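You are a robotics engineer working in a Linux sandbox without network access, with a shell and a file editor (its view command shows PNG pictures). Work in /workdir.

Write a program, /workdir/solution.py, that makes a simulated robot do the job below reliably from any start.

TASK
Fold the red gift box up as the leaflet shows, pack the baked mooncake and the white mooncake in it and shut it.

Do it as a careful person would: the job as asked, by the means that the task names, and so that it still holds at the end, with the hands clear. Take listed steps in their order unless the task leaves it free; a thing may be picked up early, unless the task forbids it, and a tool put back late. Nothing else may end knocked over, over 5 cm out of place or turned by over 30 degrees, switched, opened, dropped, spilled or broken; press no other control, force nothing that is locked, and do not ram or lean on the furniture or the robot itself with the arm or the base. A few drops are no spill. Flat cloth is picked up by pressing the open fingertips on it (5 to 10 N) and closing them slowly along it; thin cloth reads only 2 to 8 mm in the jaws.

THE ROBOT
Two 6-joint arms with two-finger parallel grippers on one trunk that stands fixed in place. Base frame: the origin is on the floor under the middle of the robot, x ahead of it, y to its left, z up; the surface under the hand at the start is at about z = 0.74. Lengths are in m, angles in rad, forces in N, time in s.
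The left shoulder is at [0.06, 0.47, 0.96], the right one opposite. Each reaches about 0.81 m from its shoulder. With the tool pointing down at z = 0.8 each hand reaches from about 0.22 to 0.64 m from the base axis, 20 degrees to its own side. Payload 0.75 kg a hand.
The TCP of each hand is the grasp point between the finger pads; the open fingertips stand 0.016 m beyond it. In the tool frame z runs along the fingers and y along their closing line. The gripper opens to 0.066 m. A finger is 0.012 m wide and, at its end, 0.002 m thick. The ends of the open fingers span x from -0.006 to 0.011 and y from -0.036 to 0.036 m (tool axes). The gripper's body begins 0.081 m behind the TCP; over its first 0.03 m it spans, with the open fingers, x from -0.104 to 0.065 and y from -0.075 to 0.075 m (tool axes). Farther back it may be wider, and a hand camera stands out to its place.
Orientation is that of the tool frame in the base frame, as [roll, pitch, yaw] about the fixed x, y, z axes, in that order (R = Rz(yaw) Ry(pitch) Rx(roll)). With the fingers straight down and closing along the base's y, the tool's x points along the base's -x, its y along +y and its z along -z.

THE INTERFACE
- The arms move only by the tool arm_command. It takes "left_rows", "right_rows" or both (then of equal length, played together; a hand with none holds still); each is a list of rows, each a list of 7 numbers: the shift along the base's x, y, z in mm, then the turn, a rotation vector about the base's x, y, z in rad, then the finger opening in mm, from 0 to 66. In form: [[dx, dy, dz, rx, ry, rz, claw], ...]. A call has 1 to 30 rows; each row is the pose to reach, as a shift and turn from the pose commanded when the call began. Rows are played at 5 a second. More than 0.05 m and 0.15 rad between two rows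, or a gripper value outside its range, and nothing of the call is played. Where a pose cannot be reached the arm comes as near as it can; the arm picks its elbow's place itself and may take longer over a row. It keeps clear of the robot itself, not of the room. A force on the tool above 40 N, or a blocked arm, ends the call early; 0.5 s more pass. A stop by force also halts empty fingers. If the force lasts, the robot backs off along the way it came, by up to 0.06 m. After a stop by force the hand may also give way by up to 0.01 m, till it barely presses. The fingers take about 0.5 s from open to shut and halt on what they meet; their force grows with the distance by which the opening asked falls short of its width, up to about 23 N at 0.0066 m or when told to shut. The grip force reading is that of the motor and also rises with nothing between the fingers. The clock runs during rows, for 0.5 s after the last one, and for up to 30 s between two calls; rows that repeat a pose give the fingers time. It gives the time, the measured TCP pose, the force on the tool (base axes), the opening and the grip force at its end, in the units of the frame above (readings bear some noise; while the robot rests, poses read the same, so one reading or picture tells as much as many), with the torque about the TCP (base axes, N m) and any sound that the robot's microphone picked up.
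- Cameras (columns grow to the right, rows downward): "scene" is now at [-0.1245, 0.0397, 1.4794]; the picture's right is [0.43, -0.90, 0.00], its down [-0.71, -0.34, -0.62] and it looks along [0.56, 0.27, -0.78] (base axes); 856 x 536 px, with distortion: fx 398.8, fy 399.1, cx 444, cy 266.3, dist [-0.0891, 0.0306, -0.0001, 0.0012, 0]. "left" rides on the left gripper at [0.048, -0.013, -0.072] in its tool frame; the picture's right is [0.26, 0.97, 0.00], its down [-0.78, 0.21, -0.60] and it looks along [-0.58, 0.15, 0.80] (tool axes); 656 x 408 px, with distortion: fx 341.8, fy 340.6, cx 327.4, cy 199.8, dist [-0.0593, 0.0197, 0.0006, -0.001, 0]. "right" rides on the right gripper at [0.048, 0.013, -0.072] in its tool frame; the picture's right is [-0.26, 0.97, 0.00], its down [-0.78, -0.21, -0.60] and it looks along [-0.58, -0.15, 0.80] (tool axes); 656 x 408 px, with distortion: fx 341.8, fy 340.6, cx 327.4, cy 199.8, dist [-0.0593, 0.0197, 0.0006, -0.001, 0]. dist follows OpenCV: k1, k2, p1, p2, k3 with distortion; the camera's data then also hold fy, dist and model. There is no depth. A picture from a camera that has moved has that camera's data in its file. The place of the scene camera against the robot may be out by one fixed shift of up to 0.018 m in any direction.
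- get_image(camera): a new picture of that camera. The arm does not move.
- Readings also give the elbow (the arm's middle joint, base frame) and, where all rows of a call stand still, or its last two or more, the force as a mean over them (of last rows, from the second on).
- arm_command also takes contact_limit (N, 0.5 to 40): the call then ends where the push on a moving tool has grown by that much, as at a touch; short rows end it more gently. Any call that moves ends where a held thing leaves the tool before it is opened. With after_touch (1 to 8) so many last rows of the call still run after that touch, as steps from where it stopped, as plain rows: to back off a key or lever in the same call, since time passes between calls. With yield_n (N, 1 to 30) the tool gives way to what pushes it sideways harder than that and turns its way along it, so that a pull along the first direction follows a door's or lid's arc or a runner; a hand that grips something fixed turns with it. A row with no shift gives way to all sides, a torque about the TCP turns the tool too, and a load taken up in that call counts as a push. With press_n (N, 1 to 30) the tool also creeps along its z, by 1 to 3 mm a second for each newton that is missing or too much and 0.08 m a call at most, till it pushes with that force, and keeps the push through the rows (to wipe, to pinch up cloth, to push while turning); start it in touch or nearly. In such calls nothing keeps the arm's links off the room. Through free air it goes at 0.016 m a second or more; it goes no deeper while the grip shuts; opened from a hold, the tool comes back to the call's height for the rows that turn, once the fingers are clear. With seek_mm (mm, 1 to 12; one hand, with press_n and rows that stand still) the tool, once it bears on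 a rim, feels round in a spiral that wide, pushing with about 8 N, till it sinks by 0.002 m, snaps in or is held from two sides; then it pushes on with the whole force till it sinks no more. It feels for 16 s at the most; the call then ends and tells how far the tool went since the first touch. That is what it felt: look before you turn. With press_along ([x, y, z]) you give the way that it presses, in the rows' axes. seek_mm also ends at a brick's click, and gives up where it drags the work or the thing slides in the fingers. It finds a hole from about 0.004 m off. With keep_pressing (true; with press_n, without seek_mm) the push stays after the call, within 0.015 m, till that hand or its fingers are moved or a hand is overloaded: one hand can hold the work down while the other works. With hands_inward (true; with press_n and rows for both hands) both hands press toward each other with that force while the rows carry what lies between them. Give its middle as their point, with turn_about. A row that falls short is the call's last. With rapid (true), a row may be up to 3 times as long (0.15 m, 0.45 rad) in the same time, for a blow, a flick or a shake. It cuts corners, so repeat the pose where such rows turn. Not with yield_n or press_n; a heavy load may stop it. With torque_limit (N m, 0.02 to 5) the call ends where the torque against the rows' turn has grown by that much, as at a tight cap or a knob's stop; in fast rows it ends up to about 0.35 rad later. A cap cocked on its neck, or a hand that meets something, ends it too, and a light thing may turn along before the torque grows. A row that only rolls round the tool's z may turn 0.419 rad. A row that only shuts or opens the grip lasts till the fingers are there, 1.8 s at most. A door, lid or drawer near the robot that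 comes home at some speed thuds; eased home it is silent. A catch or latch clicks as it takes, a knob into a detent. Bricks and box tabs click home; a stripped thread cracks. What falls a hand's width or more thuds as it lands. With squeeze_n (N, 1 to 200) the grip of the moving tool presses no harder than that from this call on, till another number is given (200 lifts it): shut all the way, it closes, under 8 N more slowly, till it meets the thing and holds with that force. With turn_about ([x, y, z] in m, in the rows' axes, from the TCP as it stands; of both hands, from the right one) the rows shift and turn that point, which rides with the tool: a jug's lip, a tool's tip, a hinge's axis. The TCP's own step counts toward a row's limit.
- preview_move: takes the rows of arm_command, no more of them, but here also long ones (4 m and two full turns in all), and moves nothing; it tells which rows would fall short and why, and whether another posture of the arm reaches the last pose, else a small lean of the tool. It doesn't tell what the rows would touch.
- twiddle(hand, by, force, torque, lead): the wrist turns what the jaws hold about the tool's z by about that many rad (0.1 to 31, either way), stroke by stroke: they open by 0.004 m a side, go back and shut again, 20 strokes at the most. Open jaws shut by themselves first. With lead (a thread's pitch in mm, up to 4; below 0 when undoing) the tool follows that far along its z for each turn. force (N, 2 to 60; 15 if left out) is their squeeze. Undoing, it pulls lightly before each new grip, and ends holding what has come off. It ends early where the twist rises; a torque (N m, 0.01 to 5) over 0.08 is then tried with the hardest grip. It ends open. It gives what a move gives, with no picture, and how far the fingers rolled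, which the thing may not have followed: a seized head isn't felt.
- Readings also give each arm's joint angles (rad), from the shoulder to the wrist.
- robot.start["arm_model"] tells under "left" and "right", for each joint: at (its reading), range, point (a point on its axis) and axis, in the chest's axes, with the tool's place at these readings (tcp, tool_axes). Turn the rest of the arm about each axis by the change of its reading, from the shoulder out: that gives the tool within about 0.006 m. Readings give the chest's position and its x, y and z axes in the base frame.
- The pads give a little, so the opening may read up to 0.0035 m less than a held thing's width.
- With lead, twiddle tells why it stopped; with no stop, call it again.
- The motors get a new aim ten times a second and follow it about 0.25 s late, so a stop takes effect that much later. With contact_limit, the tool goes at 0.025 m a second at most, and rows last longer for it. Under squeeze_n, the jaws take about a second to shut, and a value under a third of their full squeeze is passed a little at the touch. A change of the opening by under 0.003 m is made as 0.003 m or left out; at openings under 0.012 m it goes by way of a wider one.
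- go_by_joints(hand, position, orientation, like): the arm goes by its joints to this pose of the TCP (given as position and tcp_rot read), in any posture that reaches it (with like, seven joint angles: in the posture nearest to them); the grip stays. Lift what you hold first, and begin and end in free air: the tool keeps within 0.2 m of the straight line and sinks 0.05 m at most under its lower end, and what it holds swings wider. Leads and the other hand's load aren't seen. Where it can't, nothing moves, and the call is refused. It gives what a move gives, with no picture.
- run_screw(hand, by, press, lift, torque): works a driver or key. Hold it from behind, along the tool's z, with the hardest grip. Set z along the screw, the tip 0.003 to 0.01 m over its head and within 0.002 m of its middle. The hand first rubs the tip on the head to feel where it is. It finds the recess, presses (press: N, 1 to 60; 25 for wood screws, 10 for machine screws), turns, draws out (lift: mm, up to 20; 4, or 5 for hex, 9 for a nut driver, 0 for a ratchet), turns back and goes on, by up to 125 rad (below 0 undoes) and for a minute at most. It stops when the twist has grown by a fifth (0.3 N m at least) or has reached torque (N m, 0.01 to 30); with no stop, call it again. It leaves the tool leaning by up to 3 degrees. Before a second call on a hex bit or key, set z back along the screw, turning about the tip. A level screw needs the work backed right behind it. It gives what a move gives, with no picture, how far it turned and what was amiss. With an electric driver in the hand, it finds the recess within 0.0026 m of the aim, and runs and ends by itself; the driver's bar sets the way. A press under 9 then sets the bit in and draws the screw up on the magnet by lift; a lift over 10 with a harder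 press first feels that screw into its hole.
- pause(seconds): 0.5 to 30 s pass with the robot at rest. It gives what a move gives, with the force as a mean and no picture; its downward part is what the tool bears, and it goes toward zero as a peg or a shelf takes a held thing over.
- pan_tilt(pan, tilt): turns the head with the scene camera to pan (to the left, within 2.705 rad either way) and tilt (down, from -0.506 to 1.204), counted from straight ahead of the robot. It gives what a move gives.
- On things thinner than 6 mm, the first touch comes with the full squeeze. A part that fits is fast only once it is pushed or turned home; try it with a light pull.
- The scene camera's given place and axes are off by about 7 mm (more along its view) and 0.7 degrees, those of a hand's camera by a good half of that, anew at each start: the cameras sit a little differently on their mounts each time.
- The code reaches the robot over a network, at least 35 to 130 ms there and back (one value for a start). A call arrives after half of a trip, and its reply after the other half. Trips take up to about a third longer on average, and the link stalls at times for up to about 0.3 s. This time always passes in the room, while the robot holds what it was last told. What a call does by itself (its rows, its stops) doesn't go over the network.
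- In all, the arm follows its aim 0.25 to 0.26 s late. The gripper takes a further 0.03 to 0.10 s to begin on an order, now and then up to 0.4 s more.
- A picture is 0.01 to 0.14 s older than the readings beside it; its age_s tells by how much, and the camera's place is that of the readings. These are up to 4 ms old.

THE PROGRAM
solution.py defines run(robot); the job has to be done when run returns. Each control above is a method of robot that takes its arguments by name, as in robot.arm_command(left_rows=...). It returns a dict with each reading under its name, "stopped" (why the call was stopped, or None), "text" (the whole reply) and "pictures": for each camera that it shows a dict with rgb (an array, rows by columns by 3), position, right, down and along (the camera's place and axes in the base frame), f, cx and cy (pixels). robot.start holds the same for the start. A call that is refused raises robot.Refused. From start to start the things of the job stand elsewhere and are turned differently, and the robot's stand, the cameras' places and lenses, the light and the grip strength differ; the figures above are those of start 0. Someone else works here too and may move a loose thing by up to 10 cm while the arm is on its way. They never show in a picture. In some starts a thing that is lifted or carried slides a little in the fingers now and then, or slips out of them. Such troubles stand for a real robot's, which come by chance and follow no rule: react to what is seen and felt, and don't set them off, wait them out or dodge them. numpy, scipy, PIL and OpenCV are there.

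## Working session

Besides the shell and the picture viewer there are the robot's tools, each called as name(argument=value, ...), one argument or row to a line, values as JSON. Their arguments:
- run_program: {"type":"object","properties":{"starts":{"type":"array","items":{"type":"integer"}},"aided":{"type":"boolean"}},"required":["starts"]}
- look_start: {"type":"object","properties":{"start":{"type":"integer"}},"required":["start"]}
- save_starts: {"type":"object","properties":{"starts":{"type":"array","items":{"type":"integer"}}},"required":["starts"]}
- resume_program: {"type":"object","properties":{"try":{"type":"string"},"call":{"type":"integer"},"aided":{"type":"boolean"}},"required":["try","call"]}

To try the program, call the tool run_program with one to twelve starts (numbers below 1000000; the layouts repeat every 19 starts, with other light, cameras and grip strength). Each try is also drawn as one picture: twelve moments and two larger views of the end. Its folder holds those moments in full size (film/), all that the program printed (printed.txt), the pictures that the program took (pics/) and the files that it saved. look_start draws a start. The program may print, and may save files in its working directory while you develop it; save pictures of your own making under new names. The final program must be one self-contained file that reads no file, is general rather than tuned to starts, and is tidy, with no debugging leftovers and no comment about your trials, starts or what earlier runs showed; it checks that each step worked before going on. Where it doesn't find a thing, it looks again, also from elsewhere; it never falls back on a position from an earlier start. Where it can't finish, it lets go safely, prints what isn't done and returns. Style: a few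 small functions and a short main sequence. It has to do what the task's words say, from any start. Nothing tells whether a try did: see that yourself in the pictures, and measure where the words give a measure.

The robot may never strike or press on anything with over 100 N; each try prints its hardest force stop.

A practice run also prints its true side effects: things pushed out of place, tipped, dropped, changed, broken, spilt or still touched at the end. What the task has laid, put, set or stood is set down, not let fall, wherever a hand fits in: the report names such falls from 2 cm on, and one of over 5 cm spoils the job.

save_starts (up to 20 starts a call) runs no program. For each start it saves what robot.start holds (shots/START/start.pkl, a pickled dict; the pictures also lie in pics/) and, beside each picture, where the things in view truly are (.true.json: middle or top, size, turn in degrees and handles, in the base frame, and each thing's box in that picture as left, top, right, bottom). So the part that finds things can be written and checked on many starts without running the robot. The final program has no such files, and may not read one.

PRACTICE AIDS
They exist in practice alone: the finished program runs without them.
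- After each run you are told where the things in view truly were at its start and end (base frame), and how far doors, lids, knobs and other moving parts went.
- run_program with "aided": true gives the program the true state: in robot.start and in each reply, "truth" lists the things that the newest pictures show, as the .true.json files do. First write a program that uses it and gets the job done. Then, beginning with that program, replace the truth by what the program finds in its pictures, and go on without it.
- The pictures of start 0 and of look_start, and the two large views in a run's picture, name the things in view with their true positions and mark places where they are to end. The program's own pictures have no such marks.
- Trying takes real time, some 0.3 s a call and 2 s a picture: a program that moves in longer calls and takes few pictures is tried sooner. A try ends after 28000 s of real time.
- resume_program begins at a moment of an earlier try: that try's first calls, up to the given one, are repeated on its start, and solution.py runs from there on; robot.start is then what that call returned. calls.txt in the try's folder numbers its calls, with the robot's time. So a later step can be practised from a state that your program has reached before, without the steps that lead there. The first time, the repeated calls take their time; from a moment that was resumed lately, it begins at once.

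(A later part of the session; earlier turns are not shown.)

```bash
cd /workdir; cat > dev/sum.sh <<'E'
#!/bin/bash
# sum.sh RUN : troubles and step times
for d in /workdir/runs/$1_start*; do echo "--- $(basename $d) $(grep -E '^==' $d/printed.txt | awk '{for(i=1;i<=NF;i++) if($i ~ /^t=/) printf "%s ", substr($i,3)}')"; awk '/^==/{s=$2} /TROUBLE|Not done|^shut|Traceback|surprise/{print s": "substr($0,1,150)}' $d/printed.txt | head -${2:-7}; done
E
chmod +x dev/sum.sh; dev/sum.sh 089 5
```

```text
--- 089_start1 5 47 441 503 598 698 760 822 879 969 1015 1062 1114 1140 1161 1227 1285 1326 1410 1440 1469 
1: TROUBLE lay_out () the left arm stopped short: stopped in row 21 (left hand): the force on the tool passed its limit at 40 N (the readings are from af
20: shut back=90 flap=84 lid=94 | back=87.8 lid=96.2 flap=83.4 wing+=98.4 wing-=94.9 front=89.4 tab [-44.07, 0.89]
--- 089_start10 5 55 347 377 461 553 612 672 727 785 830 875 1166 1192 1211 1278 1337 1379 1462 1496 1525 
11: TROUBLE lift_edge ('wing+',) the edge of the wing+ does not lift | top=83 box [391. 150. 742.] 3 t0
20: shut back=91 flap=84 lid=94 | back=87.8 lid=96.3 flap=83.4 wing+=98.6 wing-=94.4 front=89.5 tab [-44.12, 1.35]
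--- 089_start11 5 52 444 528 668 814 897 971 1044 1125 1204 1286 1380 1408 1427 1511 1559 1603 1820 1854 1959 
19: TROUBLE pack_cake ('white',) no room to carry the white cake | back=46 flap=49 box [394. -33. 741.] -1 t0
20: TROUBLE shut_lid () the lid does not stay shut | flap=45 lid=49 box [419. -72. 741.] -1 t0
20: TROUBLE shut_lid () cannot make out the box's back and lid and flap | back=52 flap=44 lid=49 box [ 413. -165.  741.] 0 t0
20: TROUBLE shut_lid () cannot make out the box's back and lid and flap | flap=43 lid=49 wing-=80 box [ 423. -175.  741.] -1 t0
20: TROUBLE shut_lid () the left arm stopped short: stopped in row 2 (left hand): the force on the tool passed its limit at 40 N (the readings are from af
--- 089_start12 5 52 257 322 425 526 596 662 720 799 848 895 1020 1048 1070 1137 1202 1243 1340 1376 1403 
11: TROUBLE lift_edge ('wing+',) cannot make out the box's place | inner=97 top=82 box [402.  95. 741.] 2 t0
20: shut back=90 flap=84 lid=93 | back=87.7 lid=95.4 flap=84.2 wing+=98.2 wing-=93.9 bear+=89.5 front=89.5 tab [-44.14, 1.45]
--- 089_start2 6 56 273 350 473 604 
5: TROUBLE fold_ear ('fear+',) cannot make out the box's fear+ | bear+=-17 bear-=-38 fear+=-24 fear-=-39 front=-4 side+=88 side-=91 top=4 box [424.  75. 
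5: TROUBLE fold_ear ('fear+',) it found no way there; nothing moved | bear+=-17 bear-=-38 fear+=-24 fear-=-39 front=-4 side+=88 side-=91 top=4 box [424. 
5: TROUBLE fold_ear ('fear+',) it found no way there; nothing moved | bear+=-17 bear-=-38 fear+=-24 fear-=-39 side+=88 side-=91 top=6 box [424.  73. 744.
5: TROUBLE fold_ear ('fear+',) it found no way there; nothing moved | bear+=-17 bear-=-38 fear+=-24 fear-=-39 side+=88 side-=91 top=6 box [424.  73. 744.
5: TROUBLE fold_ear ('fear+',) it found no way there; nothing moved | bear+=-17 bear-=-38 fear+=-24 fear-=-39 side+=88 side-=91 top=6 box [424.  73. 744.
--- 089_start3 5 52 415 542 640 722 784 855 1057 1228 1275 1351 1408 1433 1453 1534 1579 1620 1706 
7: TROUBLE fold_ear ('fear-',) the right arm stopped short: out of reach | bear+=94 bear-=-30 fear+=91 fear-=-26 side+=88 side-=90 top=9 box [403. 168. 7
8: TROUBLE fold_ear ('bear-',) no room to fold the bear- | bear+=93 bear-=-30 fear+=91 fear-=89 side+=88 side-=86 top=9 box [386. 167. 741.] -5 t0
18: TROUBLE pack_cake ('baked',) no room to carry the baked cake | flap=52 box [383. -88. 742.] 1 t0
18: TROUBLE pack_cake ('baked',) no room to carry the white cake | back=43 flap=52 box [383. -88. 741.] 1 t0
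18: TROUBLE pack_cake ('baked',) no room to carry the white cake | back=43 flap=52 box [383. -88. 741.] 1 t0
--- 089_start4 5 47 283 339 420 520 581 644 700 788 845 914 966 990 1016 1081 1142 1185 1266 1301 1332 
20: shut back=85 flap=84 lid=94 | back=84.7 lid=70.5 flap=93.0 wing+=95.4 wing-=94.0 bear-=89.3 front=89.5 tab [-44.08, -0.05]
--- 089_start5 5 52 402 461 571 676 739 812 886 969 1025 1074 1132 1155 1202 1279 1339 1381 1465 1502 1530 
20: shut back=90 flap=84 lid=93 | back=87.8 lid=96.3 flap=83.3 wing+=95.8 wing-=94.8 front=89.4 tab [-44.06, 0.64]
--- 089_start6 5 57 340 372 459 543 597 683 769 867 922 1013 1073 1097 1118 1208 1262 1296 1437 1614 1644 
18: TROUBLE pack_cake ('baked',) no room to carry the baked cake | back=42 flap=48 box [379. -42. 741.] -1 t0
20: TROUBLE shut_lid () cannot make out the box's back and lid and flap | back=85 flap=93 lid=70 box [419. -93. 741.] -2 t0
20: TROUBLE shut_lid () cannot make out the box's back and lid | back=85 flap=93 lid=70 box [ 453. -110.  741.] 16 t0
20: TROUBLE shut_lid () cannot make out the box's back and lid | back=85 flap=93 lid=70 box [ 453. -110.  741.] 16 t0
20: TROUBLE shut_lid () cannot make out the box's back and lid | back=85 flap=93 lid=70 box [ 453. -110.  741.] 16 t0
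--- 089_start7 4 53 318 381 461 560 623 684 740 797 876 921 977 1004 1022 1089 1147 1189 1256 1288 1315 
20: TROUBLE shut_lid () no room to shut the lid | back=14 box [405. -73. 741.] 1 t0
20: TROUBLE shut_lid () no room to shut the lid | back=14 box [405. -73. 741.] 1 t0
20: TROUBLE shut_lid () no room to shut the lid | back=14 flap=51 box [405. -73. 741.] 1 t0
20: TROUBLE shut_lid () no room to shut the lid | back=14 flap=51 box [425. -98. 741.] 0 t0
20: TROUBLE shut_lid () no room to shut the lid | back=14 flap=51 box [397. -48. 741.] 0 t0
--- 089_start8 5 57 252 316 405 514 578 639 693 758 806 854 910 938 956 1024 1085 1129 1215 1250 1278 
20: shut back=89 flap=84 lid=91 | back=87.5 lid=91.8 flap=87.8 wing+=98.0 wing-=95.9 bear-=89.7 front=89.5 tab [-44.06, 0.31]
--- 089_start9 5 53 302 365 455 575 637 700 761 819 861 908 966 992 1013 1082 1146 1185 1278 1312 1341 
20: shut back=90 flap=84 lid=93 | back=87.8 lid=95.7 flap=84.0 wing+=98.5 wing-=94.0 front=89.5 tab [-43.99, 1.02]
```

```bash
cd /workdir; for s in 4 6 8 11; do echo "#### $s"; awk '/^== 20/{f=1} f' runs/089_start$s/printed.txt | grep -v "l err" | cut -c1-170 | head -17; done
```

```text
#### 4
== 20 shut_lid t=1332 cpu 160 wall 1593
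  plan  | l cost 0.33 tilt 41 az 91 cam -179 | r cost 0.29 tilt 58 az -89 cam 91
look 135 r n 227 share 0.68 mis 0.01 step [ 1.  -0.8 -1. ] [-0.   0.1 -0.2] back=44 flap=48
 4 l tip [ -0.7 164.5  76.4] err [-0.6  1.8 -1.7] gap 66 F [-5.2  4.8  1.9] | back=62 flap=49 lid=2 box [406. -75. 741.] 0 t0
 in l tip [ 2.3 56.5 38.8] err [ 2.3  2.6 -2.5] gap 66 F [-3.5  6.9  3.2] | back=91 flap=49 lid=55 box [407. -75. 741.] 0 t0
 insist [ 0.  -2.5 -6. ] l tip [ 2.3 56.5 38.8] err [ 2.3  2.6 -2.5] gap 66 F [-3.5  6.9  3.2] | back=91 flap=49 lid=55 box [407. -75. 741.] 0 t0
 147 80 3 r tip [ -0.1 -46.8  85.6] err [-0.1 -2.2 -0.5] gap 0 F [-3.9 -4.   3. ] | back=90 flap=72 lid=60 box [406. -75. 741.] 0 t0
 147 118 6 r tip [  2.  -36.3  78.5] err [ 1.8 -4.9  0.4] gap 0 F [-5.7 -8.3  3.7] | back=84 flap=85 lid=68 box [407. -74. 741.] 1 t0
 147 118 9 r tip [  3.5 -35.8  78.3] err [ 3.3 -4.4  0.1] gap 0 F [ -5.4 -10.2   3. ] | back=84 flap=87 lid=68 box [408. -74. 741.] 1 t0
 147 118 12 r tip [  3.4 -35.3  78.3] err [ 3.2 -3.8  0.2] gap 0 F [ -5.2 -10.3   3.2] | back=84 flap=88 lid=68 box [408. -74. 741.] 1 t0
 147 118 15 r tip [  3.8 -34.4  79.3] err [ 3.6 -3.   1.1] gap 0 F [ -3.7 -10.2   3.8] | back=84 flap=93 lid=68 box [409. -75. 741.] 1 t0
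 147 118 17 r tip [  3.9 -34.4  79. ] err [ 3.7 -3.   0.8] gap 0 F [ -5.6 -11.5   2.9] | back=84 flap=95 lid=68 box [409. -75. 741.] 1 t0
 147 118 20 r tip [  6.5 -32.5  81.4] err [ 6.3 -1.1  3.1] gap 0 F [-3.1 -9.8  3.6] | back=84 flap=96 lid=68 box [409. -75. 741.] 1 t0
 161 110 20 r tip [  8.1 -34.2  81.4] err [ 7.8  4.7 23.2] gap 0 F [ -4.9 -11.8  19.9] | back=84 flap=92 lid=70 box [411. -76. 741.] 1 t0
 161 110 20 r tip [  8.2 -34.4  80.9] err [ 7.9  4.5 22.8] gap 0 F [ -4.4 -11.7  19.2] | back=85 flap=92 lid=70 box [411. -76. 741.] 1 t0
 161 110 20 r tip [ 11.4 -42.7  65.9] err [10.9 -3.7  8.2] gap 0 F [ 1.4 -9.3  5.4] | back=90 flap=99 lid=64 box [412. -76. 741.] 1 t0
 161 110 20 r tip [  9.9 -43.7  64.3] err [ 9.5 -4.6  6.7] gap 0 F [ 1.1 -9.3  4. ] | back=90 flap=100 lid=63 box [412. -76. 741.] 1 t0
#### 6
== 20 shut_lid t=1644 cpu 205 wall 1917
  plan  | l cost 0.35 tilt 41 az 90 cam -180 | r cost 0.29 tilt 58 az -90 cam 90
look 162 r n 178 share 0.64 mis 0.01 step [ 0.5 -1.3 -0.4] [ 0.2  0.1 -0.2] back=39 flap=46 lid=2
 4 l tip [ -0.4 170.8  71.5] err [-0.4  1.  -2.8] gap 66 F [-1.5  1.  -3.7] | back=60 flap=48 lid=2 box [402. -77. 742.] 0 t0
 in l tip [ 2.3 55.2 39.8] err [ 2.4  1.8 -1.6] gap 66 F [-5.3  6.7  3.3] | back=91 flap=48 lid=56 box [402. -77. 741.] 0 t0
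 insist [ 0.  -2.5 -6. ] l tip [ 2.3 55.2 39.8] err [ 2.4  1.8 -1.6] gap 66 F [-5.3  6.7  3.3] | back=91 flap=48 lid=56 box [402. -77. 741.] 0 t0
 147 80 3 r tip [  0.5 -44.6  87.8] err [ 0.4 -0.   1.5] gap 0 F [-4.  -3.9  4. ] | back=89 flap=66 lid=63 box [402. -77. 741.] 0 t0
 147 118 6 r tip [  4. -36.  79.] err [ 3.8 -4.6  0.8] gap 0 F [-3.7 -6.9  4. ] | back=85 flap=84 lid=69 box [403. -77. 741.] 0 t0
 147 118 9 r tip [  4.6 -35.4  79.1] err [ 4.4 -4.   1. ] gap 0 F [-2.1 -7.6  2.7] | back=85 flap=84 lid=69 box [404. -77. 741.] 0 t0
 147 118 12 r tip [  5.  -35.1  79.9] err [ 4.7 -3.7  1.7] gap 0 F [-4.2 -9.6  4.3] | back=84 flap=85 lid=69 box [405. -77. 741.] 0 t0
 147 118 15 r tip [  5.4 -35.1  79.6] err [ 5.1 -3.7  1.4] gap 0 F [ -4.5 -11.2   2. ] | back=84 flap=86 lid=69 box [405. -77. 741.] 0 t0
 147 118 18 r tip [  5.2 -34.9  80. ] err [ 4.9 -3.5  1.8] gap 0 F [ -4.5 -11.7   0.9] | back=84 flap=86 lid=69 box [405. -77. 741.] 0 t0
 147 118 21 r tip [  5.4 -34.6  80.1] err [ 5.1 -3.1  1.9] gap 0 F [ -4.6 -13.    0.1] | back=84 flap=88 lid=68 box [405. -77. 741.] 0 t0
 161 110 21 r tip [  9.5 -36.8  77.6] err [ 9.1  2.1 19.5] gap 0 F [ -3.2 -12.5  16.7] | back=85 flap=91 lid=70 box [408. -79. 741.] 0 t0
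 161 110 21 r tip [  9.4 -36.9  77.4] err [ 9.   2.1 19.4] gap 0 F [ -4.2 -12.4  17.4] | back=85 flap=91 lid=70 box [409. -79. 741.] 0 t0
 161 110 21 r tip [  9.5 -37.   77.2] err [ 9.2  2.  19.2] gap 0 F [ -4.5 -12.9  16.1] | back=85 flap=91 lid=70 box [409. -79. 741.] 0 t0
 161 110 21 r tip [  9.2 -37.1  76.7] err [ 8.9  1.8 18.7] gap 0 F [ -3.8 -12.6  15.8] | back=85 flap=92 lid=70 box [409. -79. 741.] 0 t0
#### 8
== 20 shut_lid t=1278 cpu 155 wall 1632
  plan  | l cost 0.34 tilt 41 az 89 cam 179 | r cost 0.34 tilt 58 az -91 cam 89
look 123 r n 193 share 0.72 mis 0.01 step [ 0.9 -0.6 -1.2] [ 0.1  0.1 -0.1] back=40 flap=50 lid=2
 4 l tip [ -0.1 170.9  72.9] err [-0.1  2.1 -1.9] gap 66 F [-0.8  1.5 -2.5] | back=59 flap=52 lid=2 box [405. -67. 742.] 0 t0
 in l tip [ 3.5 58.9 40.1] err [ 3.8  4.8 -1.3] gap 66 F [-4.9  8.1  3.4] | back=91 flap=52 lid=50 box [405. -71. 742.] 0 t0
 insist [-0.  -2.5 -6. ] l tip [ 3.5 58.9 40.1] err [ 3.8  4.8 -1.3] gap 66 F [-4.9  8.1  3.4] | back=91 flap=52 lid=50 box [405. -71. 742.] 0 t0
 147 80 3 r tip [  1.6 -43.8  88.8] err [1.6 0.8 2.5] gap 0 F [-4.4 -3.3  5.4] | back=84 flap=73 lid=66 box [404. -73. 741.] 2 t0
 147 118 6 r tip [  3.4 -34.9  80.2] err [ 3.2 -3.5  2. ] gap 0 F [-5.5 -9.1  5.9] | back=84 flap=88 lid=69 box [405. -67. 741.] 2 t0
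 147 118 9 r tip [  4.  -34.8  79.5] err [ 3.8 -3.4  1.3] gap 0 F [-4.7 -9.4  4.9] | back=84 flap=89 lid=69 box [406. -66. 741.] 2 t0
 147 118 11 r tip [  4.2 -34.6  79.5] err [ 4.  -3.1  1.4] gap 0 F [-5.  -9.3  3.1] | back=84 flap=90 lid=68 box [406. -66. 741.] 2 t0
 147 118 14 r tip [  4.5 -33.8  79.5] err [ 4.3 -2.4  1.3] gap 0 F [-3.8 -8.8  3.6] | back=84 flap=93 lid=68 box [406. -66. 741.] 2 t0
 147 118 16 r tip [  4.2 -33.8  79.4] err [ 4.  -2.4  1.2] gap 0 F [-3.  -9.7  2.7] | back=84 flap=94 lid=68 box [407. -66. 741.] 2 t0
 147 118 18 r tip [  5.1 -33.4  80.1] err [ 4.9 -2.   1.9] gap 0 F [ -1.6 -10.2   5.2] | back=84 flap=94 lid=68 box [407. -66. 741.] 2 t0
 161 110 18 r tip [  9.7 -35.3  81.4] err [ 9.3  3.6 23.3] gap 0 F [ -5.4 -10.4  20.1] | back=85 flap=90 lid=70 box [410. -68. 741.] 2 t0
 161 110 18 r tip [  9.7 -35.5  81.4] err [ 9.4  3.4 23.2] gap 0 F [ -4.7 -11.   19.4] | back=85 flap=91 lid=70 box [410. -69. 741.] 2 t0
 161 110 18 r tip [ 10.  -35.6  81.3] err [ 9.7  3.3 23.1] gap 0 F [ -4.8 -10.7  18.8] | back=85 flap=91 lid=70 box [410. -69. 741.] 2 t0
 161 110 18 r tip [ 10.2 -35.7  81.3] err [ 9.8  3.3 23.1] gap 0 F [ -5.1 -10.8  19. ] | back=85 flap=91 lid=70 box [410. -69. 741.] 2 t0
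#### 11
== 20 shut_lid t=1959 cpu 246 wall 2285
  plan  | l cost 0.35 tilt 41 az 90 cam -180 | r cost 0.29 tilt 58 az -90 cam 90
look 200 r n 176 share 0.62 mis 0.01 step [-0.5 -1.4  0. ] [ 0.   0.  -0.3] back=44 flap=46 lid=2
 4 l tip [  1.2 163.7  75.8] err [ 0.7  1.6 -2.1] gap 66 F [-4.2  4.5  0.9] | back=62 flap=49 lid=2 box [406. -76. 742.] -1 t0
 in l tip [ 3.4 57.  39.7] err [ 3.1  4.  -1.7] gap 66 F [-4.5  7.3  3.4] | back=90 flap=49 lid=54 box [406. -76. 741.] -1 t0
 insist [ 0.  -2.5 -6. ] l tip [ 3.4 57.  39.7] err [ 3.1  4.  -1.7] gap 66 F [-4.5  7.3  3.4] | back=90 flap=49 lid=54 box [406. -76. 741.] -1 t0
 147 80 3 r tip [  1.1 -43.8  88.8] err [1.  0.8 2.6] gap 0 F [-3.2 -3.6  3.8] | back=88 flap=71 lid=62 box [405. -76. 741.] -1 t0
 147 118 6 r tip [  4.7 -33.7  80.9] err [ 4.5 -2.2  2.7] gap 0 F [-5.6 -9.1  5.6] | back=84 flap=88 lid=68 box [407. -74. 741.] 0 t0
 147 118 9 r tip [  4.6 -33.5  80.9] err [ 4.4 -2.   2.7] gap 0 F [-3.8 -9.2  3. ] | back=84 flap=88 lid=68 box [408. -74. 741.] 0 t0
 147 118 12 r tip [  5.1 -32.8  81.2] err [ 5.  -1.4  3.1] gap 0 F [-4.8 -9.1  3.2] | back=84 flap=89 lid=68 box [408. -74. 741.] 0 t0
 147 118 15 r tip [  5.3 -32.6  81.4] err [ 5.1 -1.2  3.2] gap 0 F [-3.4 -9.7  2.2] | back=84 flap=90 lid=67 box [408. -74. 741.] 0 t0
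 147 118 17 r tip [  6.6 -32.3  81.6] err [ 6.3 -0.9  3.3] gap 0 F [ -2.9 -10.6   2.2] | back=84 flap=95 lid=67 box [409. -75. 741.] 0 t0
 147 118 20 r tip [  7.4 -30.9  83.7] err [7.1 0.5 5.3] gap 0 F [-1.7 -9.9  3.3] | back=84 flap=97 lid=67 box [409. -75. 741.] 0 t0
 161 110 20 r tip [ 10.7 -33.6  81.4] err [10.3  5.3 23.3] gap 0 F [ -3.  -10.7  17.8] | back=84 flap=90 lid=70 box [412. -76. 741.] 0 t0
 161 110 20 r tip [ 10.4 -33.7  81.4] err [10.1  5.2 23.3] gap 0 F [ -3.6 -11.3  18.2] | back=84 flap=90 lid=70 box [412. -76. 741.] 0 t0
 161 110 20 r tip [ 10.4 -33.8  81.1] err [10.   5.1 23. ] gap 0 F [ -2.8 -10.8  16.9] | back=85 flap=91 lid=70 box [413. -76. 741.] 0 t0
 161 110 20 r tip [ 10.6 -34.3  81.3] err [10.2  4.6 23.1] gap 0 F [-1.9 -9.6 17.3] | back=85 flap=91 lid=70 box [413. -76. 741.] 0 t0
```

```bash
cd /workdir; cat dev/arm.py; sed -n 1,60p dev/box.py
```

```text
# ---------------------------------------------------------------- the arms
SHOULDER = {'left': np.array([60., 470, 960]), 'right': np.array([60., -470, 960])}
UPPER, FOREARM, HAND = np.array([59.55, 0, 300]), 300.0, 199.8
PLAY = np.array([4.8, 10.4, 7.8, 2, 2, 4]) / 1000          # rad that friction holds each joint back
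GIVE = np.array([4, 2.6, 2.65, 11, 7, 20]) / 1000          # rad that it gives for each N m
DOWN = np.diag([-1., 1, -1])
TIP = np.array([3.7, 0, 16.3])                             # between the fingertips, in the tool's frame


class Trouble(Exception):
    """A step did not go as planned."""


def spin(axis, angle):
    return cv2.Rodrigues(axis * angle)[0]


def chain(side, q):
    """The tool's frame, and a point on each joint's axis and that axis."""
    waist = spin(Z, q[0])
    upper = waist @ spin(Y, q[1])
    fore = upper @ spin(Y, q[2])
    rolled = fore @ spin(Z, q[3])
    tool = rolled @ spin(Y, q[4]) @ spin(Z, q[5])
    shoulder = SHOULDER[side]
    elbow = shoulder + upper @ UPPER
    wrist = elbow + fore[:, 2] * FOREARM
    return (frame(tool, wrist + tool[:, 2] * HAND), np.array([shoulder, shoulder, elbow, wrist, wrist, wrist]),
            np.array([Z, waist[:, 1], waist[:, 1], fore[:, 2], rolled[:, 1], tool[:, 2]]))


def joints(side, T):
    """The joint angles that put the tool there."""
    x, y, z = T[:3, 3] - T[:3, 2] * HAND - SHOULDER[side]
    upper, offset, out = np.linalg.norm(UPPER), np.arctan2(UPPER[0], UPPER[2]), np.hypot(x, y)
    bend = np.arccos(np.clip((out ** 2 + z ** 2 - upper ** 2 - FOREARM ** 2) / (2 * upper * FOREARM), -1, 1))
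    q = [np.arctan2(y, x), np.arctan2(out, z) - np.arctan2(FOREARM * np.sin(bend), upper + FOREARM * np.cos(bend))
         - offset, bend + offset]
    M = (spin(Z, q[0]) @ spin(Y, q[1] + q[2])).T @ T[:3, :3]
    return np.array(q + [np.arctan2(M[1, 2], M[0, 2]), np.arccos(np.clip(M[2, 2], -1, 1)), np.arctan2(M[2, 1], -M[2, 0])])


def strain(side, T):
    """How near this pose takes the arm to its limits; from 1 on it is out of bounds."""
    _, shoulder, elbow, roll, pitch, turn = np.degrees(joints(side, T))
    return max((95 - elbow) / 55, (elbow - 120) / 40, (shoulder - 30) / 36, (abs(roll) - 70) / 60,
               (45 - pitch) / 30, (pitch - 90) / 30, (abs(turn) - 120) / 45, 0)


def give(side, q, push):
    """How far the joints give under the arm's own weight and while the fingertips push with this force."""
    tool, points, axes = chain(side, q)
    torque = np.zeros(6)
    for force, place, count in ((-7.8 * Z, points[1:3].mean(0), 2), (-7.8 * Z, points[2:4].mean(0), 3),
                                (-8.8 * Z, apply(tool, (-10, 0, -110)), 6), (-push, apply(tool, TIP), 6)):
        torque[:count] += (axes * np.cross(place - points, force / 1000)).sum(1)[:count]
    return GIVE * torque


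def between(side, A, B, share):
    """On the straight way from A to B, turned as the joints would turn it."""
    a, b = joints(side, A), joints(side, B)
    turn = rotvec(B[:3, :3] @ A[:3, :3].T)
    direct = np.linalg.norm(turn) < 0.3 and abs(a - b).max() < 1
    R = spin(turn, share) @ A[:3, :3] if direct else chain(side, a + (b - a) * share)[0][:3, :3]
    return frame(R, A[:3, 3] + (B[:3, 3] - A[:3, 3]) * share)


def apart(A, B):
    """Distance and angle (degrees) between two frames."""
    return np.linalg.norm(A[:3, 3] - B[:3, 3]), np.degrees(np.linalg.norm(rotvec(A[:3, :3] @ B[:3, :3].T)))


def wrapped(angle):
    return (angle + np.pi) % (2 * np.pi) - np.pi


class Arm:
    """One arm, driven in true poses: its errors of reading, its sag and its friction are allowed for."""
    MIDDLE = np.array([400, 150, TABLE])

    def __init__(self, robot, side):
        self.robot, self.side = robot, side
        self.signs = np.array([-1, 1, 1, -1, 1, -1]) if side == 'left' else np.ones(6)
        self.error = np.zeros(12)          # of the six joints; shift and turn of the whole arm
        self.laden = False                 # whether it carries a cake
        self.lens = View(robot.start['pictures'][side])
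        self.clicks = 0                    # heard while it moved
        self.take(robot.start)
        self.mount, self.mount_seen = inv(self.lens.pose) @ self.read, False      # the tool in the camera's frame
        self.command, self.aim, self.gap = self.read, self.read, round(self.opening)
        self.lead, self.trim, self.push = np.zeros(6), np.zeros(3), np.zeros(3)

    def take(self, reply):
        self.read = frame(Rotation.from_euler('xyz', reply[self.side + '_tcp_rot']).as_matrix(),
                          np.array(reply[self.side + '_position']) * 1000)
        self.q = np.delete(reply[self.side + '_joint angles'], 2) * self.signs
        self.q[:3] = joints(self.side, self.read)[:3]
        self.opening = reply[self.side + '_finger_gap'] * 1000
        self.reply = reply
        self.clicks += str(reply.get('heard')).count('click')

    def pose(self, error=None):
        error = self.error if error is None else error
        return nudge(self.MIDDLE, error[6:]) @ chain(self.side, self.q + error[:6])[0]

    def motors(self, T):
        return joints(self.side, inv(nudge(self.MIDDLE, self.error[6:])) @ T) - self.error[:6]

    def view(self):
        """A new picture of this hand's camera, with the camera where it truly is."""
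        view = View(self.robot.get_image(camera=self.side)['pictures'][self.side])
        mount = None if self.mount_seen else fit_fingers(view, self.mount, self.opening)
        if not self.mount_seen: print('mount',self.side,None if mount is None else (mount[:3,3]-self.mount[:3,3]))  #D
        if mount is not None:
            self.mount, self.mount_seen = mount, True
        view.pose = self.pose() @ inv(self.mount)
        return view

    def anchor(self, T):
        """Go there by the joints, which also makes the commanded pose known."""
        q = self.motors(T)
        self.aim, self.lead, self.push = T, np.zeros(6), np.zeros(3)
        self.command = chain(self.side, q - give(self.side, q, self.push))[0]
        self.take(self.robot.go_by_joints(
            hand=self.side, position=(self.command[:3, 3] / 1000).tolist(), like=np.insert(q * self.signs, 2, 0).tolist(),
            orientation=Rotation.from_matrix(self.command[:3, :3]).as_euler('xyz').tolist()))

    def rows(self, steps):
        """Rows for these (pose, opening, push) steps, which become the arm's aim."""
        start, before, rows = self.command, self.motors(self.aim), []
        for self.aim, self.gap, self.push in steps:
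            last, q = self.command, self.motors(frame(p=self.trim) @ self.aim)
            self.lead = np.clip(self.lead + 10 * wrapped(self.motors(self.aim) - before), -PLAY, PLAY)
            before = self.motors(self.aim)
            self.command = chain(self.side, q + self.lead - give(self.side, q, self.push))[0]
            count = int(max(np.divide(apart(last, self.command), (48, 8.2)))) + 1
            for T in (between(self.side, last, self.command, (i + 1) / count) for i in range(count)):
                rows.append([*map(float, T[:3, 3] - start[:3, 3]), *map(float, rotvec(T[:3, :3] @ start[:3, :3].T)),
                             float(np.clip(self.gap, 0, 66))])
        return rows

    def steps(self, path, pace):
        """The waypoints (pose[, opening[, push]]) cut into steps of at most pace mm."""
        steps, (A, a, f) = [], (self.aim, self.gap, self.push)
        for B, b, g in ((*point, None, None)[:3] for point in path):
            b, g = a if b is None else b, np.zeros(3) if g is None else g
            turn = sum(apart(between(self.side, A, B, i / 4), between(self.side, A, B, (i + 1) / 4))[1] for i in range(4))
            count = int(max(apart(A, B)[0] + np.linalg.norm(g - f), turn * max(pace / 6.5, 1.2), abs(b - a) / 2) / pace) + 1
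            steps += [(between(self.side, A, B, s), a + (b - a) * s, f + (g - f) * s) for s in np.arange(1, count + 1) / count]
            A, a, f = B, b, g
        return steps

    def halted(self):
        self.command, self.aim, self.lead, self.push = self.read, self.pose(), np.zeros(6), np.zeros(3)

    def follow(self, path, pace=8, **options):
        steps = self.steps(path, pace)
        while steps:
            self.take(self.robot.arm_command(**{self.side + '_rows': self.rows(steps[:26])}, **options))
            why = self.reply['stopped'] or 'out of reach' * ('out of reach' in self.reply['text'])
            if why:
                self.halted()
                if 'left the tool' not in why or self.laden:
                    raise Trouble(f'the {self.side} arm stopped short: {why}')
            steps = self.steps(steps[int(re.search(r'row (\d+)', why + ' row 26')[1]):], pace * 2) if why else steps[26:]

    def go(self, T=None, gap=None, push=None, pace=30, **options):
        self.follow([(self.aim if T is None else T, gap, push)], pace, **options)

    def rise(self, height, gap=None):
        self.go(frame(p=Z * height) @ self.aim, gap, pace=min(30, height / 2))

    def insist(self, direction, most):
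        """Push harder along this direction, with at most so many N, until the hand has got to its aim."""
        for _ in range(5):
            miss = (self.aim[:3, 3] - self.pose()[:3, 3]) @ direction
            more = min(0.9 * miss, most - self.push @ direction)
            if more < 1:
                break
            self.go(push=self.push + more * direction, pace=4)
        return miss

    def settle(self, within=0.7):
        """In free air: take out what is left between the aim and the pose."""
        for _ in range(4):
            aim, miss = self.aim, self.aim[:3, 3] - self.pose()[:3, 3]
            if not within < np.linalg.norm(miss) < 8:
                break
            self.trim = np.clip(self.trim + 0.4 * miss, -4, 4)
            self.aim = self.pose()
            self.go(aim)


def lean(azimuth, tilt, heading):
    """A hand whose closing line heads that way when upright, leaning back toward the azimuth (all in degrees)."""
    return rot(rot(Z, azimuth) @ Y, tilt) @ rot(Z, heading - 90) @ DOWN


def fingertip(R, point, finger=0, gap=0):
    """The pose with this finger's tip (+1, -1; 0: between both) over the point and its lowest corner at that height."""
    corners = [(x, s * (gap / 2 + y), 0) for x in (-5, 5) for y in (0, 2) for s in ((finger,) if finger else (1, -1))]
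    offset = R @ (TIP + Y * finger * gap / 2)
    offset[2] = ((TIP + corners) @ R[2]).min()
    return frame(R, point - offset)


def block(*spans):
    """Points on a grid that fills these (from, to) spans."""
    axes = [np.linspace(a, b, int(abs(b - a) / 16) + 2) for a, b in spans]
    return np.stack(np.meshgrid(*axes), -1).reshape(-1, 3)


BODY = np.vstack([block((-22, 22), (-75, 75), (-69, -100)), block((45, 65), (-25, 25), (-68, -100)),
                  block((-108, -22), (-22, 22), (-89, -124)), block((-30, 30), (-32, 32), (-115, -215))])
FINGER = np.array([(x, y, TIP[2] - d) for d in np.arange(0, 85, 6) for x in (-1.3 - 0.345 * d, 3.7, 8.75 + 0.2 * d)
                   for y in (0.09 * d, 2 + 0.46 * d)])


def hull(T, gap, pad=0):
    """Points on the hand; its body may be padded."""
    body = BODY + pad * np.sign(BODY - (0, 0, -100))
    return apply(T, np.vstack([body] + [(FINGER + Y * gap / 2) * (1, s, 1) for s in (1, -1)]))

# ---------------------------------------------------------------- the box
# Box frame: origin on the table under the middle of the bottom, y toward the lid.
CARD = 2.9


def mirrored(half):
    return half + [(-x, y) for x, y in reversed(half)]


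def make_panels():
    """name: (parent, point on the hinge, direction away from the hinge, outline), lying flat."""
    panels = {
        'bottom': (None, (0, 0), (0, 1), mirrored([(81.5, -51.6), (81.5, 51.6)])),
        'front': ('bottom', (0, -51.6), (0, -1), mirrored([(82.7, -102.8), (82.7, -56), (81, -51.6)])),
        'top': ('front', (0, -102.8), (0, -1), mirrored([(78.5, -109.6), (78.5, -102.8)])),
        'inner': ('top', (0, -109.6), (0, -1), mirrored(
            [(27.5, -157.8), (30, -160.8), (60, -160.8), (62.5, -157.8), (76.2, -157.8), (78.5, -109.6)])),
        'back': ('bottom', (0, 51.6), (0, 1), mirrored([(80.9, 51.6), (80.9, 102.6)])),
        'lid': ('back', (0, 102.6), (0, 1), mirrored([(76.9, 102.6), (76.9, 195.6)])),
        'flap': ('lid', (0, 195.6), (0, 1), mirrored([(71.5, 195.6), (60, 237.7)])),
    }
    for s, mark in ((1, '+'), (-1, '-')):
        for name, parent, hinge, away, outline in (
                ('side', 'bottom', (81.5, 0), (1, 0), [(81.5, -48.2), (132, -48.2), (132, 48.2), (81.5, 48.2)]),
                ('fear', 'side' + mark, (106, -48.2), (0, -1),
                 [(84.3, -48.2), (84.3, -107.3), (120, -107.3), (130.2, -87), (130.2, -48.2)]),
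                ('bear', 'side' + mark, (106, 48.2), (0, 1),
                 [(130.2, 48.2), (130.2, 87), (119.5, 106.4), (84, 106.4), (84, 48.2)]),
                ('wing', 'lid', (76.9, 164.5), (1, 0),
                 [(76.9, 108.5), (84, 109.5), (92, 115), (101, 124), (108, 135), (119, 157), (119, 172), (76.9, 189.5)])):
            panels[name + mark] = (parent, (s * hinge[0], hinge[1]), (s * away[0], away[1]),
                                   [(s * x, y) for x, y in outline][::s])
    return panels


PANELS = make_panels()
SLOTS = [[(s * x, y) for x, y in ((26, -47.2), (26, -42.3), (63, -42.3), (63, -47.2))][::s] for s in (1, -1)]


def fold(angles):
    """The frame of each panel in the box frame, at these hinge angles."""
    frames = {}
    for name, (parent, hinge, away, _) in PANELS.items():
        turn = rot(np.cross((*away, 0), Z), angles.get(name, 0))
        frames[name] = frames.get(parent, np.eye(4)) @ about(np.array((*hinge, CARD / 2)), turn)
    return frames


def family(names):
    """These panels and all that hang on them."""
    names = list(names)
    for name, (parent, *_) in PANELS.items():
        names += [name] * (parent in names)
    return names


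def make_outline():
    """Points along all edges: panel, place, outward normal, and the crease on which each lies."""
    rows = []
```

```bash
cd /workdir; cat dev/fitlag.py; ls runs/089_start4 | grep -v '^look\|^pic0\|^pic1\|^w[0-9]' ; tail -5 runs/089_start4/calls.txt | cut -c1-300; ls runs/*/*.npy runs/*/log*.pkl 2>/dev/null | head
```

```text
import sys,pickle; sys.path.insert(0,'dev')
from k import *; from plot import *
from scipy.optimize import least_squares
np.set_printoptions(precision=2,suppress=True,linewidth=200)
def play(qc,w):
    q=qc[0].copy(); out=[]
    for i,c in enumerate(qc):
        ww=w[i] if w.ndim>1 else w
        q=np.clip(q,c-ww,c+ww); out.append(q)
    return np.array(out)
ps=[]
for run in sys.argv[1:]:
  L=pickle.load(open(run+'/log.pkl','rb'))
  for h in ('left','right'):
    P=np.array([T[h][0] for T,n,o in L]); qc=np.array([ik(h,*T[h])[0] for T,n,o in L])
    pr=np.array([o[h+'_position'] for T,n,o in L]); Rr=Rot.from_euler('xyz',[o[h+'_tcp_rot'] for T,n,o in L]).as_matrix()
    qr=np.array([ik(h,p,R)[0] for p,R in zip(pr,Rr)])
    J=np.array([jac(h,q) for q in qc]); W=np.array([o[h+'_wrist_force']+o[h+'_ft_torque'] for T,n,o in L])
    tau=np.einsum('nij,ni->nj',J,W)
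    er=np.hstack([pr-P,Rot.from_matrix(Rr@np.array([T[h][1].T for T,n,o in L])).as_rotvec()])
    def res(x):
        w=np.r_[x[:3],0,0,0]*1e-3
        e=np.einsum('nij,nj->ni',J,play(qc,w)-qc)
        return (er-e)*1000*[1,1,1,.2,.2,.2]
    def res2(x):
        r=res(x).reshape(-1,25,6); return (r-r.mean(1,keepdims=True)).ravel()
    s=least_squares(res2,[5,10,10]); r=res(s.x)
    print(run,h,s.x,'raw',er.std(0)*1000,'res',r.std(0),'local',res2(s.x).reshape(-1,6).std(0))
    print(r.reshape(-1,25,6).mean(1).T)
    x=np.arange(len(r)); ps.append(panel([(x,r[:,i]) for i in range(3)],h)); ps.append(panel([(((play(qc,np.r_[s.x,0,0,0]*1e-3)-qc)*1000)[:,j],tau[:,j]) for j in range(3)],'tau',line=False))
grid(ps,2)
calls.txt
film
film.png
pics
printed.txt
solution.py
752 1466.9 s arm_command
753 1473.5 s pause
754 1479.3 s arm_command
755 1479.4 s get_image
756 1482.8 s arm_command
runs/003_start0/log.pkl
runs/008_start15/log.pkl
runs/008_start16/log.pkl
runs/012_start15/log.pkl
runs/012_start16/log.pkl
runs/012_start9/log.pkl
runs/014_start15/log.pkl
runs/036_start16/log.pkl
```

```bash
cd /workdir; echo "### 2"; grep -v "^look\|search\|^cake\|^      *[0-9]* l tip\|^      *[0-9]* r tip" runs/089_start2/printed.txt | awk '/^== 1 /{f=1} f' | cut -c1-200 | grep -v "   cake\|   close\|   grip\|plan cake" | head -52
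```

```text
### 2
== 1 lay_out t=56 cpu 7 wall 67
  turn plan 124 [-33.9 -51. ] [array([  77., -138.,    0.]), 121, np.float64(-35.0)]
   drag [-34. -51.] to [333. 274.] miss [17. 20.] yaw 56 53 l touch 0.1 lag [-0.3 -2.4] dz -0.2 F [-2.  4.  6.] reach 364
  turn plan 87 [-17.2 -20.3] [array([  77., -138.,    0.]), 121, np.float64(-35.0)]
   drag [-17. -20.] to [333. 274.] miss [4. 2.] yaw 53 51 l touch 0.0 lag [-1.9 -3.5] dz 0.1 F [ 4. -0.  3.] reach 364
  turn plan 45 [0. 0.] [array([  77., -138.,    0.]), 121, np.float64(-35.0)]
  plan shove | l cost 0.22 tilt 4 az 155 cam -85
   shove [  77. -138.] -35 to [278. 235.] miss [-7.  4.] yaw 16 18 l touch 0.1 lag [ 1.7 -0.8] dz -0.5 F [ 2. -3. -1.] reach 476
  turn plan 212 [ 35.7 -35.2] [array([  77., -138.,    0.]), 121, np.float64(-18.0843962469304)]
   drag [ 36. -35.] to [306. 204.] miss [ 2. -1.] yaw 18 18 l touch -0.9 lag [ 3.7 -2.5] dz 0.4 F [-7.  6. 14.] reach 387
  turn plan 152 [0. 0.] [array([  77., -138.,    0.]), 121, np.float64(-18.401838209168762)]
  plan shove | l cost 0.32 tilt 10 az 136 cam -104
   shove [  77. -138.] -18 to [270. 197.] miss [-4.  3.] yaw 0 1 l touch -0.2 lag [-2.6 -3.6] dz -0.3 F [ 5. -4. -1.] reach 501
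   drag [ 104. -150.] to [369.  50.] miss [-1.  1.] yaw 1 2 l touch -0.8 lag [ 1.5 -0.7] dz 0.6 F [-6.  9. 14.] reach 519
calib right [True, True, True, True, True] [-0.5 -0.2  0.2  0.4  1.8 -1.9] [-1.9 -0.5 -0.2] [365.1  51.4] 2.5  box [370.  56. 741.] 3 t0
calib left [True, True, True, True, True] [ 0.8 -0.2 -0.3 -5.3  0.2  1.5] [ 1.   1.6 -0.8] [365.2  50.9] 2.4  box [370.  56. 741.] 3 t0
== 2 lift_edge top t=273 cpu 42 wall 344
   drag [  4. 123.] to [369. 174.] miss [ -3. -20.] yaw 2 5 l touch -0.3 lag [4.4 3. ] dz 0.7 F [ 3. -4.  2.] reach 422
  plan  | l cost 0.58 tilt 2 az -85 cam -175
   prise top 62.4 41.6 top=5 box [368. 163. 742.] 4 t0
   prised top=3 | top=5 box [367. 166. 742.] 4 t0
  plan  | l cost 0.57 tilt 2 az -86 cam -176
   prise top 62.8 52.4 top=6 box [367. 172. 741.] 3 t0
   prised top=5 | top=6 box [366. 175. 742.] 3 t0
  plan  | l cost 0.52 tilt 2 az -87 cam -177
   prise top 63.6 51.6 inner=11 top=24 box [365. 183. 742.] 3 t0
   prised top=5 | top=7 box [364. 188. 742.] 3 t0
== 3 crease side+ t=350 cpu 52 wall 441
   drag [ 8. -9.] to [369. 174.] miss [ 2. -2.] yaw 2 2 l touch -0.7 lag [ 1.6 -3.3] dz -0.1 F [-7.  8. 18.] reach 426
  plan  | l cost 0.42 tilt 2 az 2 cam 92
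   prise side+ 61.6 55.6 side+=35 top=7 box [372. 176. 741.] 4 t0
   prised side+=12 top=7 | side+=11 top=7 box [366. 177. 741.] 4 t0
   drag [   4. -122.] to [369.  50.] miss [3. 8.] yaw 3 3 l touch -0.6 lag [-7.9 -7.7] dz -0.4 F [-3. 10. 14.] reach 495
   drag [-16.   0.] to [356.  58.] miss [ 3. -3.] yaw 3 3 l touch -0.7 lag [-7.4 -3.4] dz -0.1 F [ 6. -2.  5.] reach 477
  plan  | l cost 0.43 tilt 41 az 82 cam -78 | r cost 0.51 tilt 30 az -146 cam 34
   before side+=12 top=7 | side+=11 top=8 box [363.  61. 741.] 4 t0
 end l tip [53.1 37.4 23.2] err [7.3 1.5 4.7] gap 24 F [ 6.5 -0.9 13.7] | bear+=-17 fear+=-17 side+=143 top=8 box [359.  62. 741.] 6 t0
 end l tip [51.9 38.4 19.8] err [5.9 2.4 1.4] gap 25 F [ 9.8 -4.  17.6] | bear+=-36 fear+=-37 side+=149 top=8 box [359.  62. 741.] 6 t0
[ -9.3  -0.5 -28.5]
side+ seen bear+=-17 fear+=-19 side+=89 top=6 | bear+=-17 fear+=-20 side+=88 top=8 box [357.  60. 741.] 6 t0
== 4 crease side- t=473 cpu 74 wall 594
   drag [ 33. 104.] to [387. 160.] miss [ -5. -24.] yaw 5 7 l touch -0.8 lag [4.5 4.9] dz 0.5 F [ 2. -5.  4.] reach 425
  plan  | l cost 0.19 tilt 2 az -173 cam 97
   prise side- 62.4 57.2 bear+=-17 fear+=-20 side+=87 side-=37 top=8 box [385. 141. 741.] 7 t0
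   prised bear+=-19 fear+=-20 side+=87 side-=13 top=7 | bear+=-17 fear+=-20 side+=87 side-=13 top=8 box [388. 142. 741.] 7 t0
   drag [  4. -87.] to [387.  50.] miss [6. 5.] yaw 7 6 l touch -0.7 lag [-5.4 -6. ] dz 0.0 F [-2.  7. 13.] reach 527
   drag [-6. -5.] to [387.  50.] miss [5. 1.] yaw 6 7 l touch -0.9 lag [-4.5 -7.1] dz -0.1 F [4. 2. 8.] reach 410
   drag [-5. -1.] to [387.  50.] miss [5. 0.] yaw 7 7 l touch -0.9 lag [-2.1 -2. ] dz -0.1 F [ 5. -3.  2.] reach 409
  plan  | l cost 0.24 tilt 14 az 142 cam 95 | r cost 0.66 tilt 40 az -75 cam 105
   before bear+=-17 fear+=-21 side+=87 side-=13 top=7 | bear+=-17 fear+=-20 side+=87 side-=13 top=8 box [393.  54. 741.] 7 t0
 end l tip [-45.7 -18.   22.1] err [-0.4 -0.   6.2] gap 24 F [-8.6  9.5 17.9] | bear+=-17 bear-=-27 fear+=-19 fear-=-27 side+=87 side-=147 top=8 box [398.  54. 741.] 7 t0
 end l tip [-41.9 -18.2  15.4] err [ 3.1 -0.2 -0.5] gap 24 F [-1.5 -0.7 13.8] | bear+=-17 bear-=-71 fear+=-19 fear-=-71 side+=87 side-=159 top=8 box [398.  54. 741.] 7 t0
```

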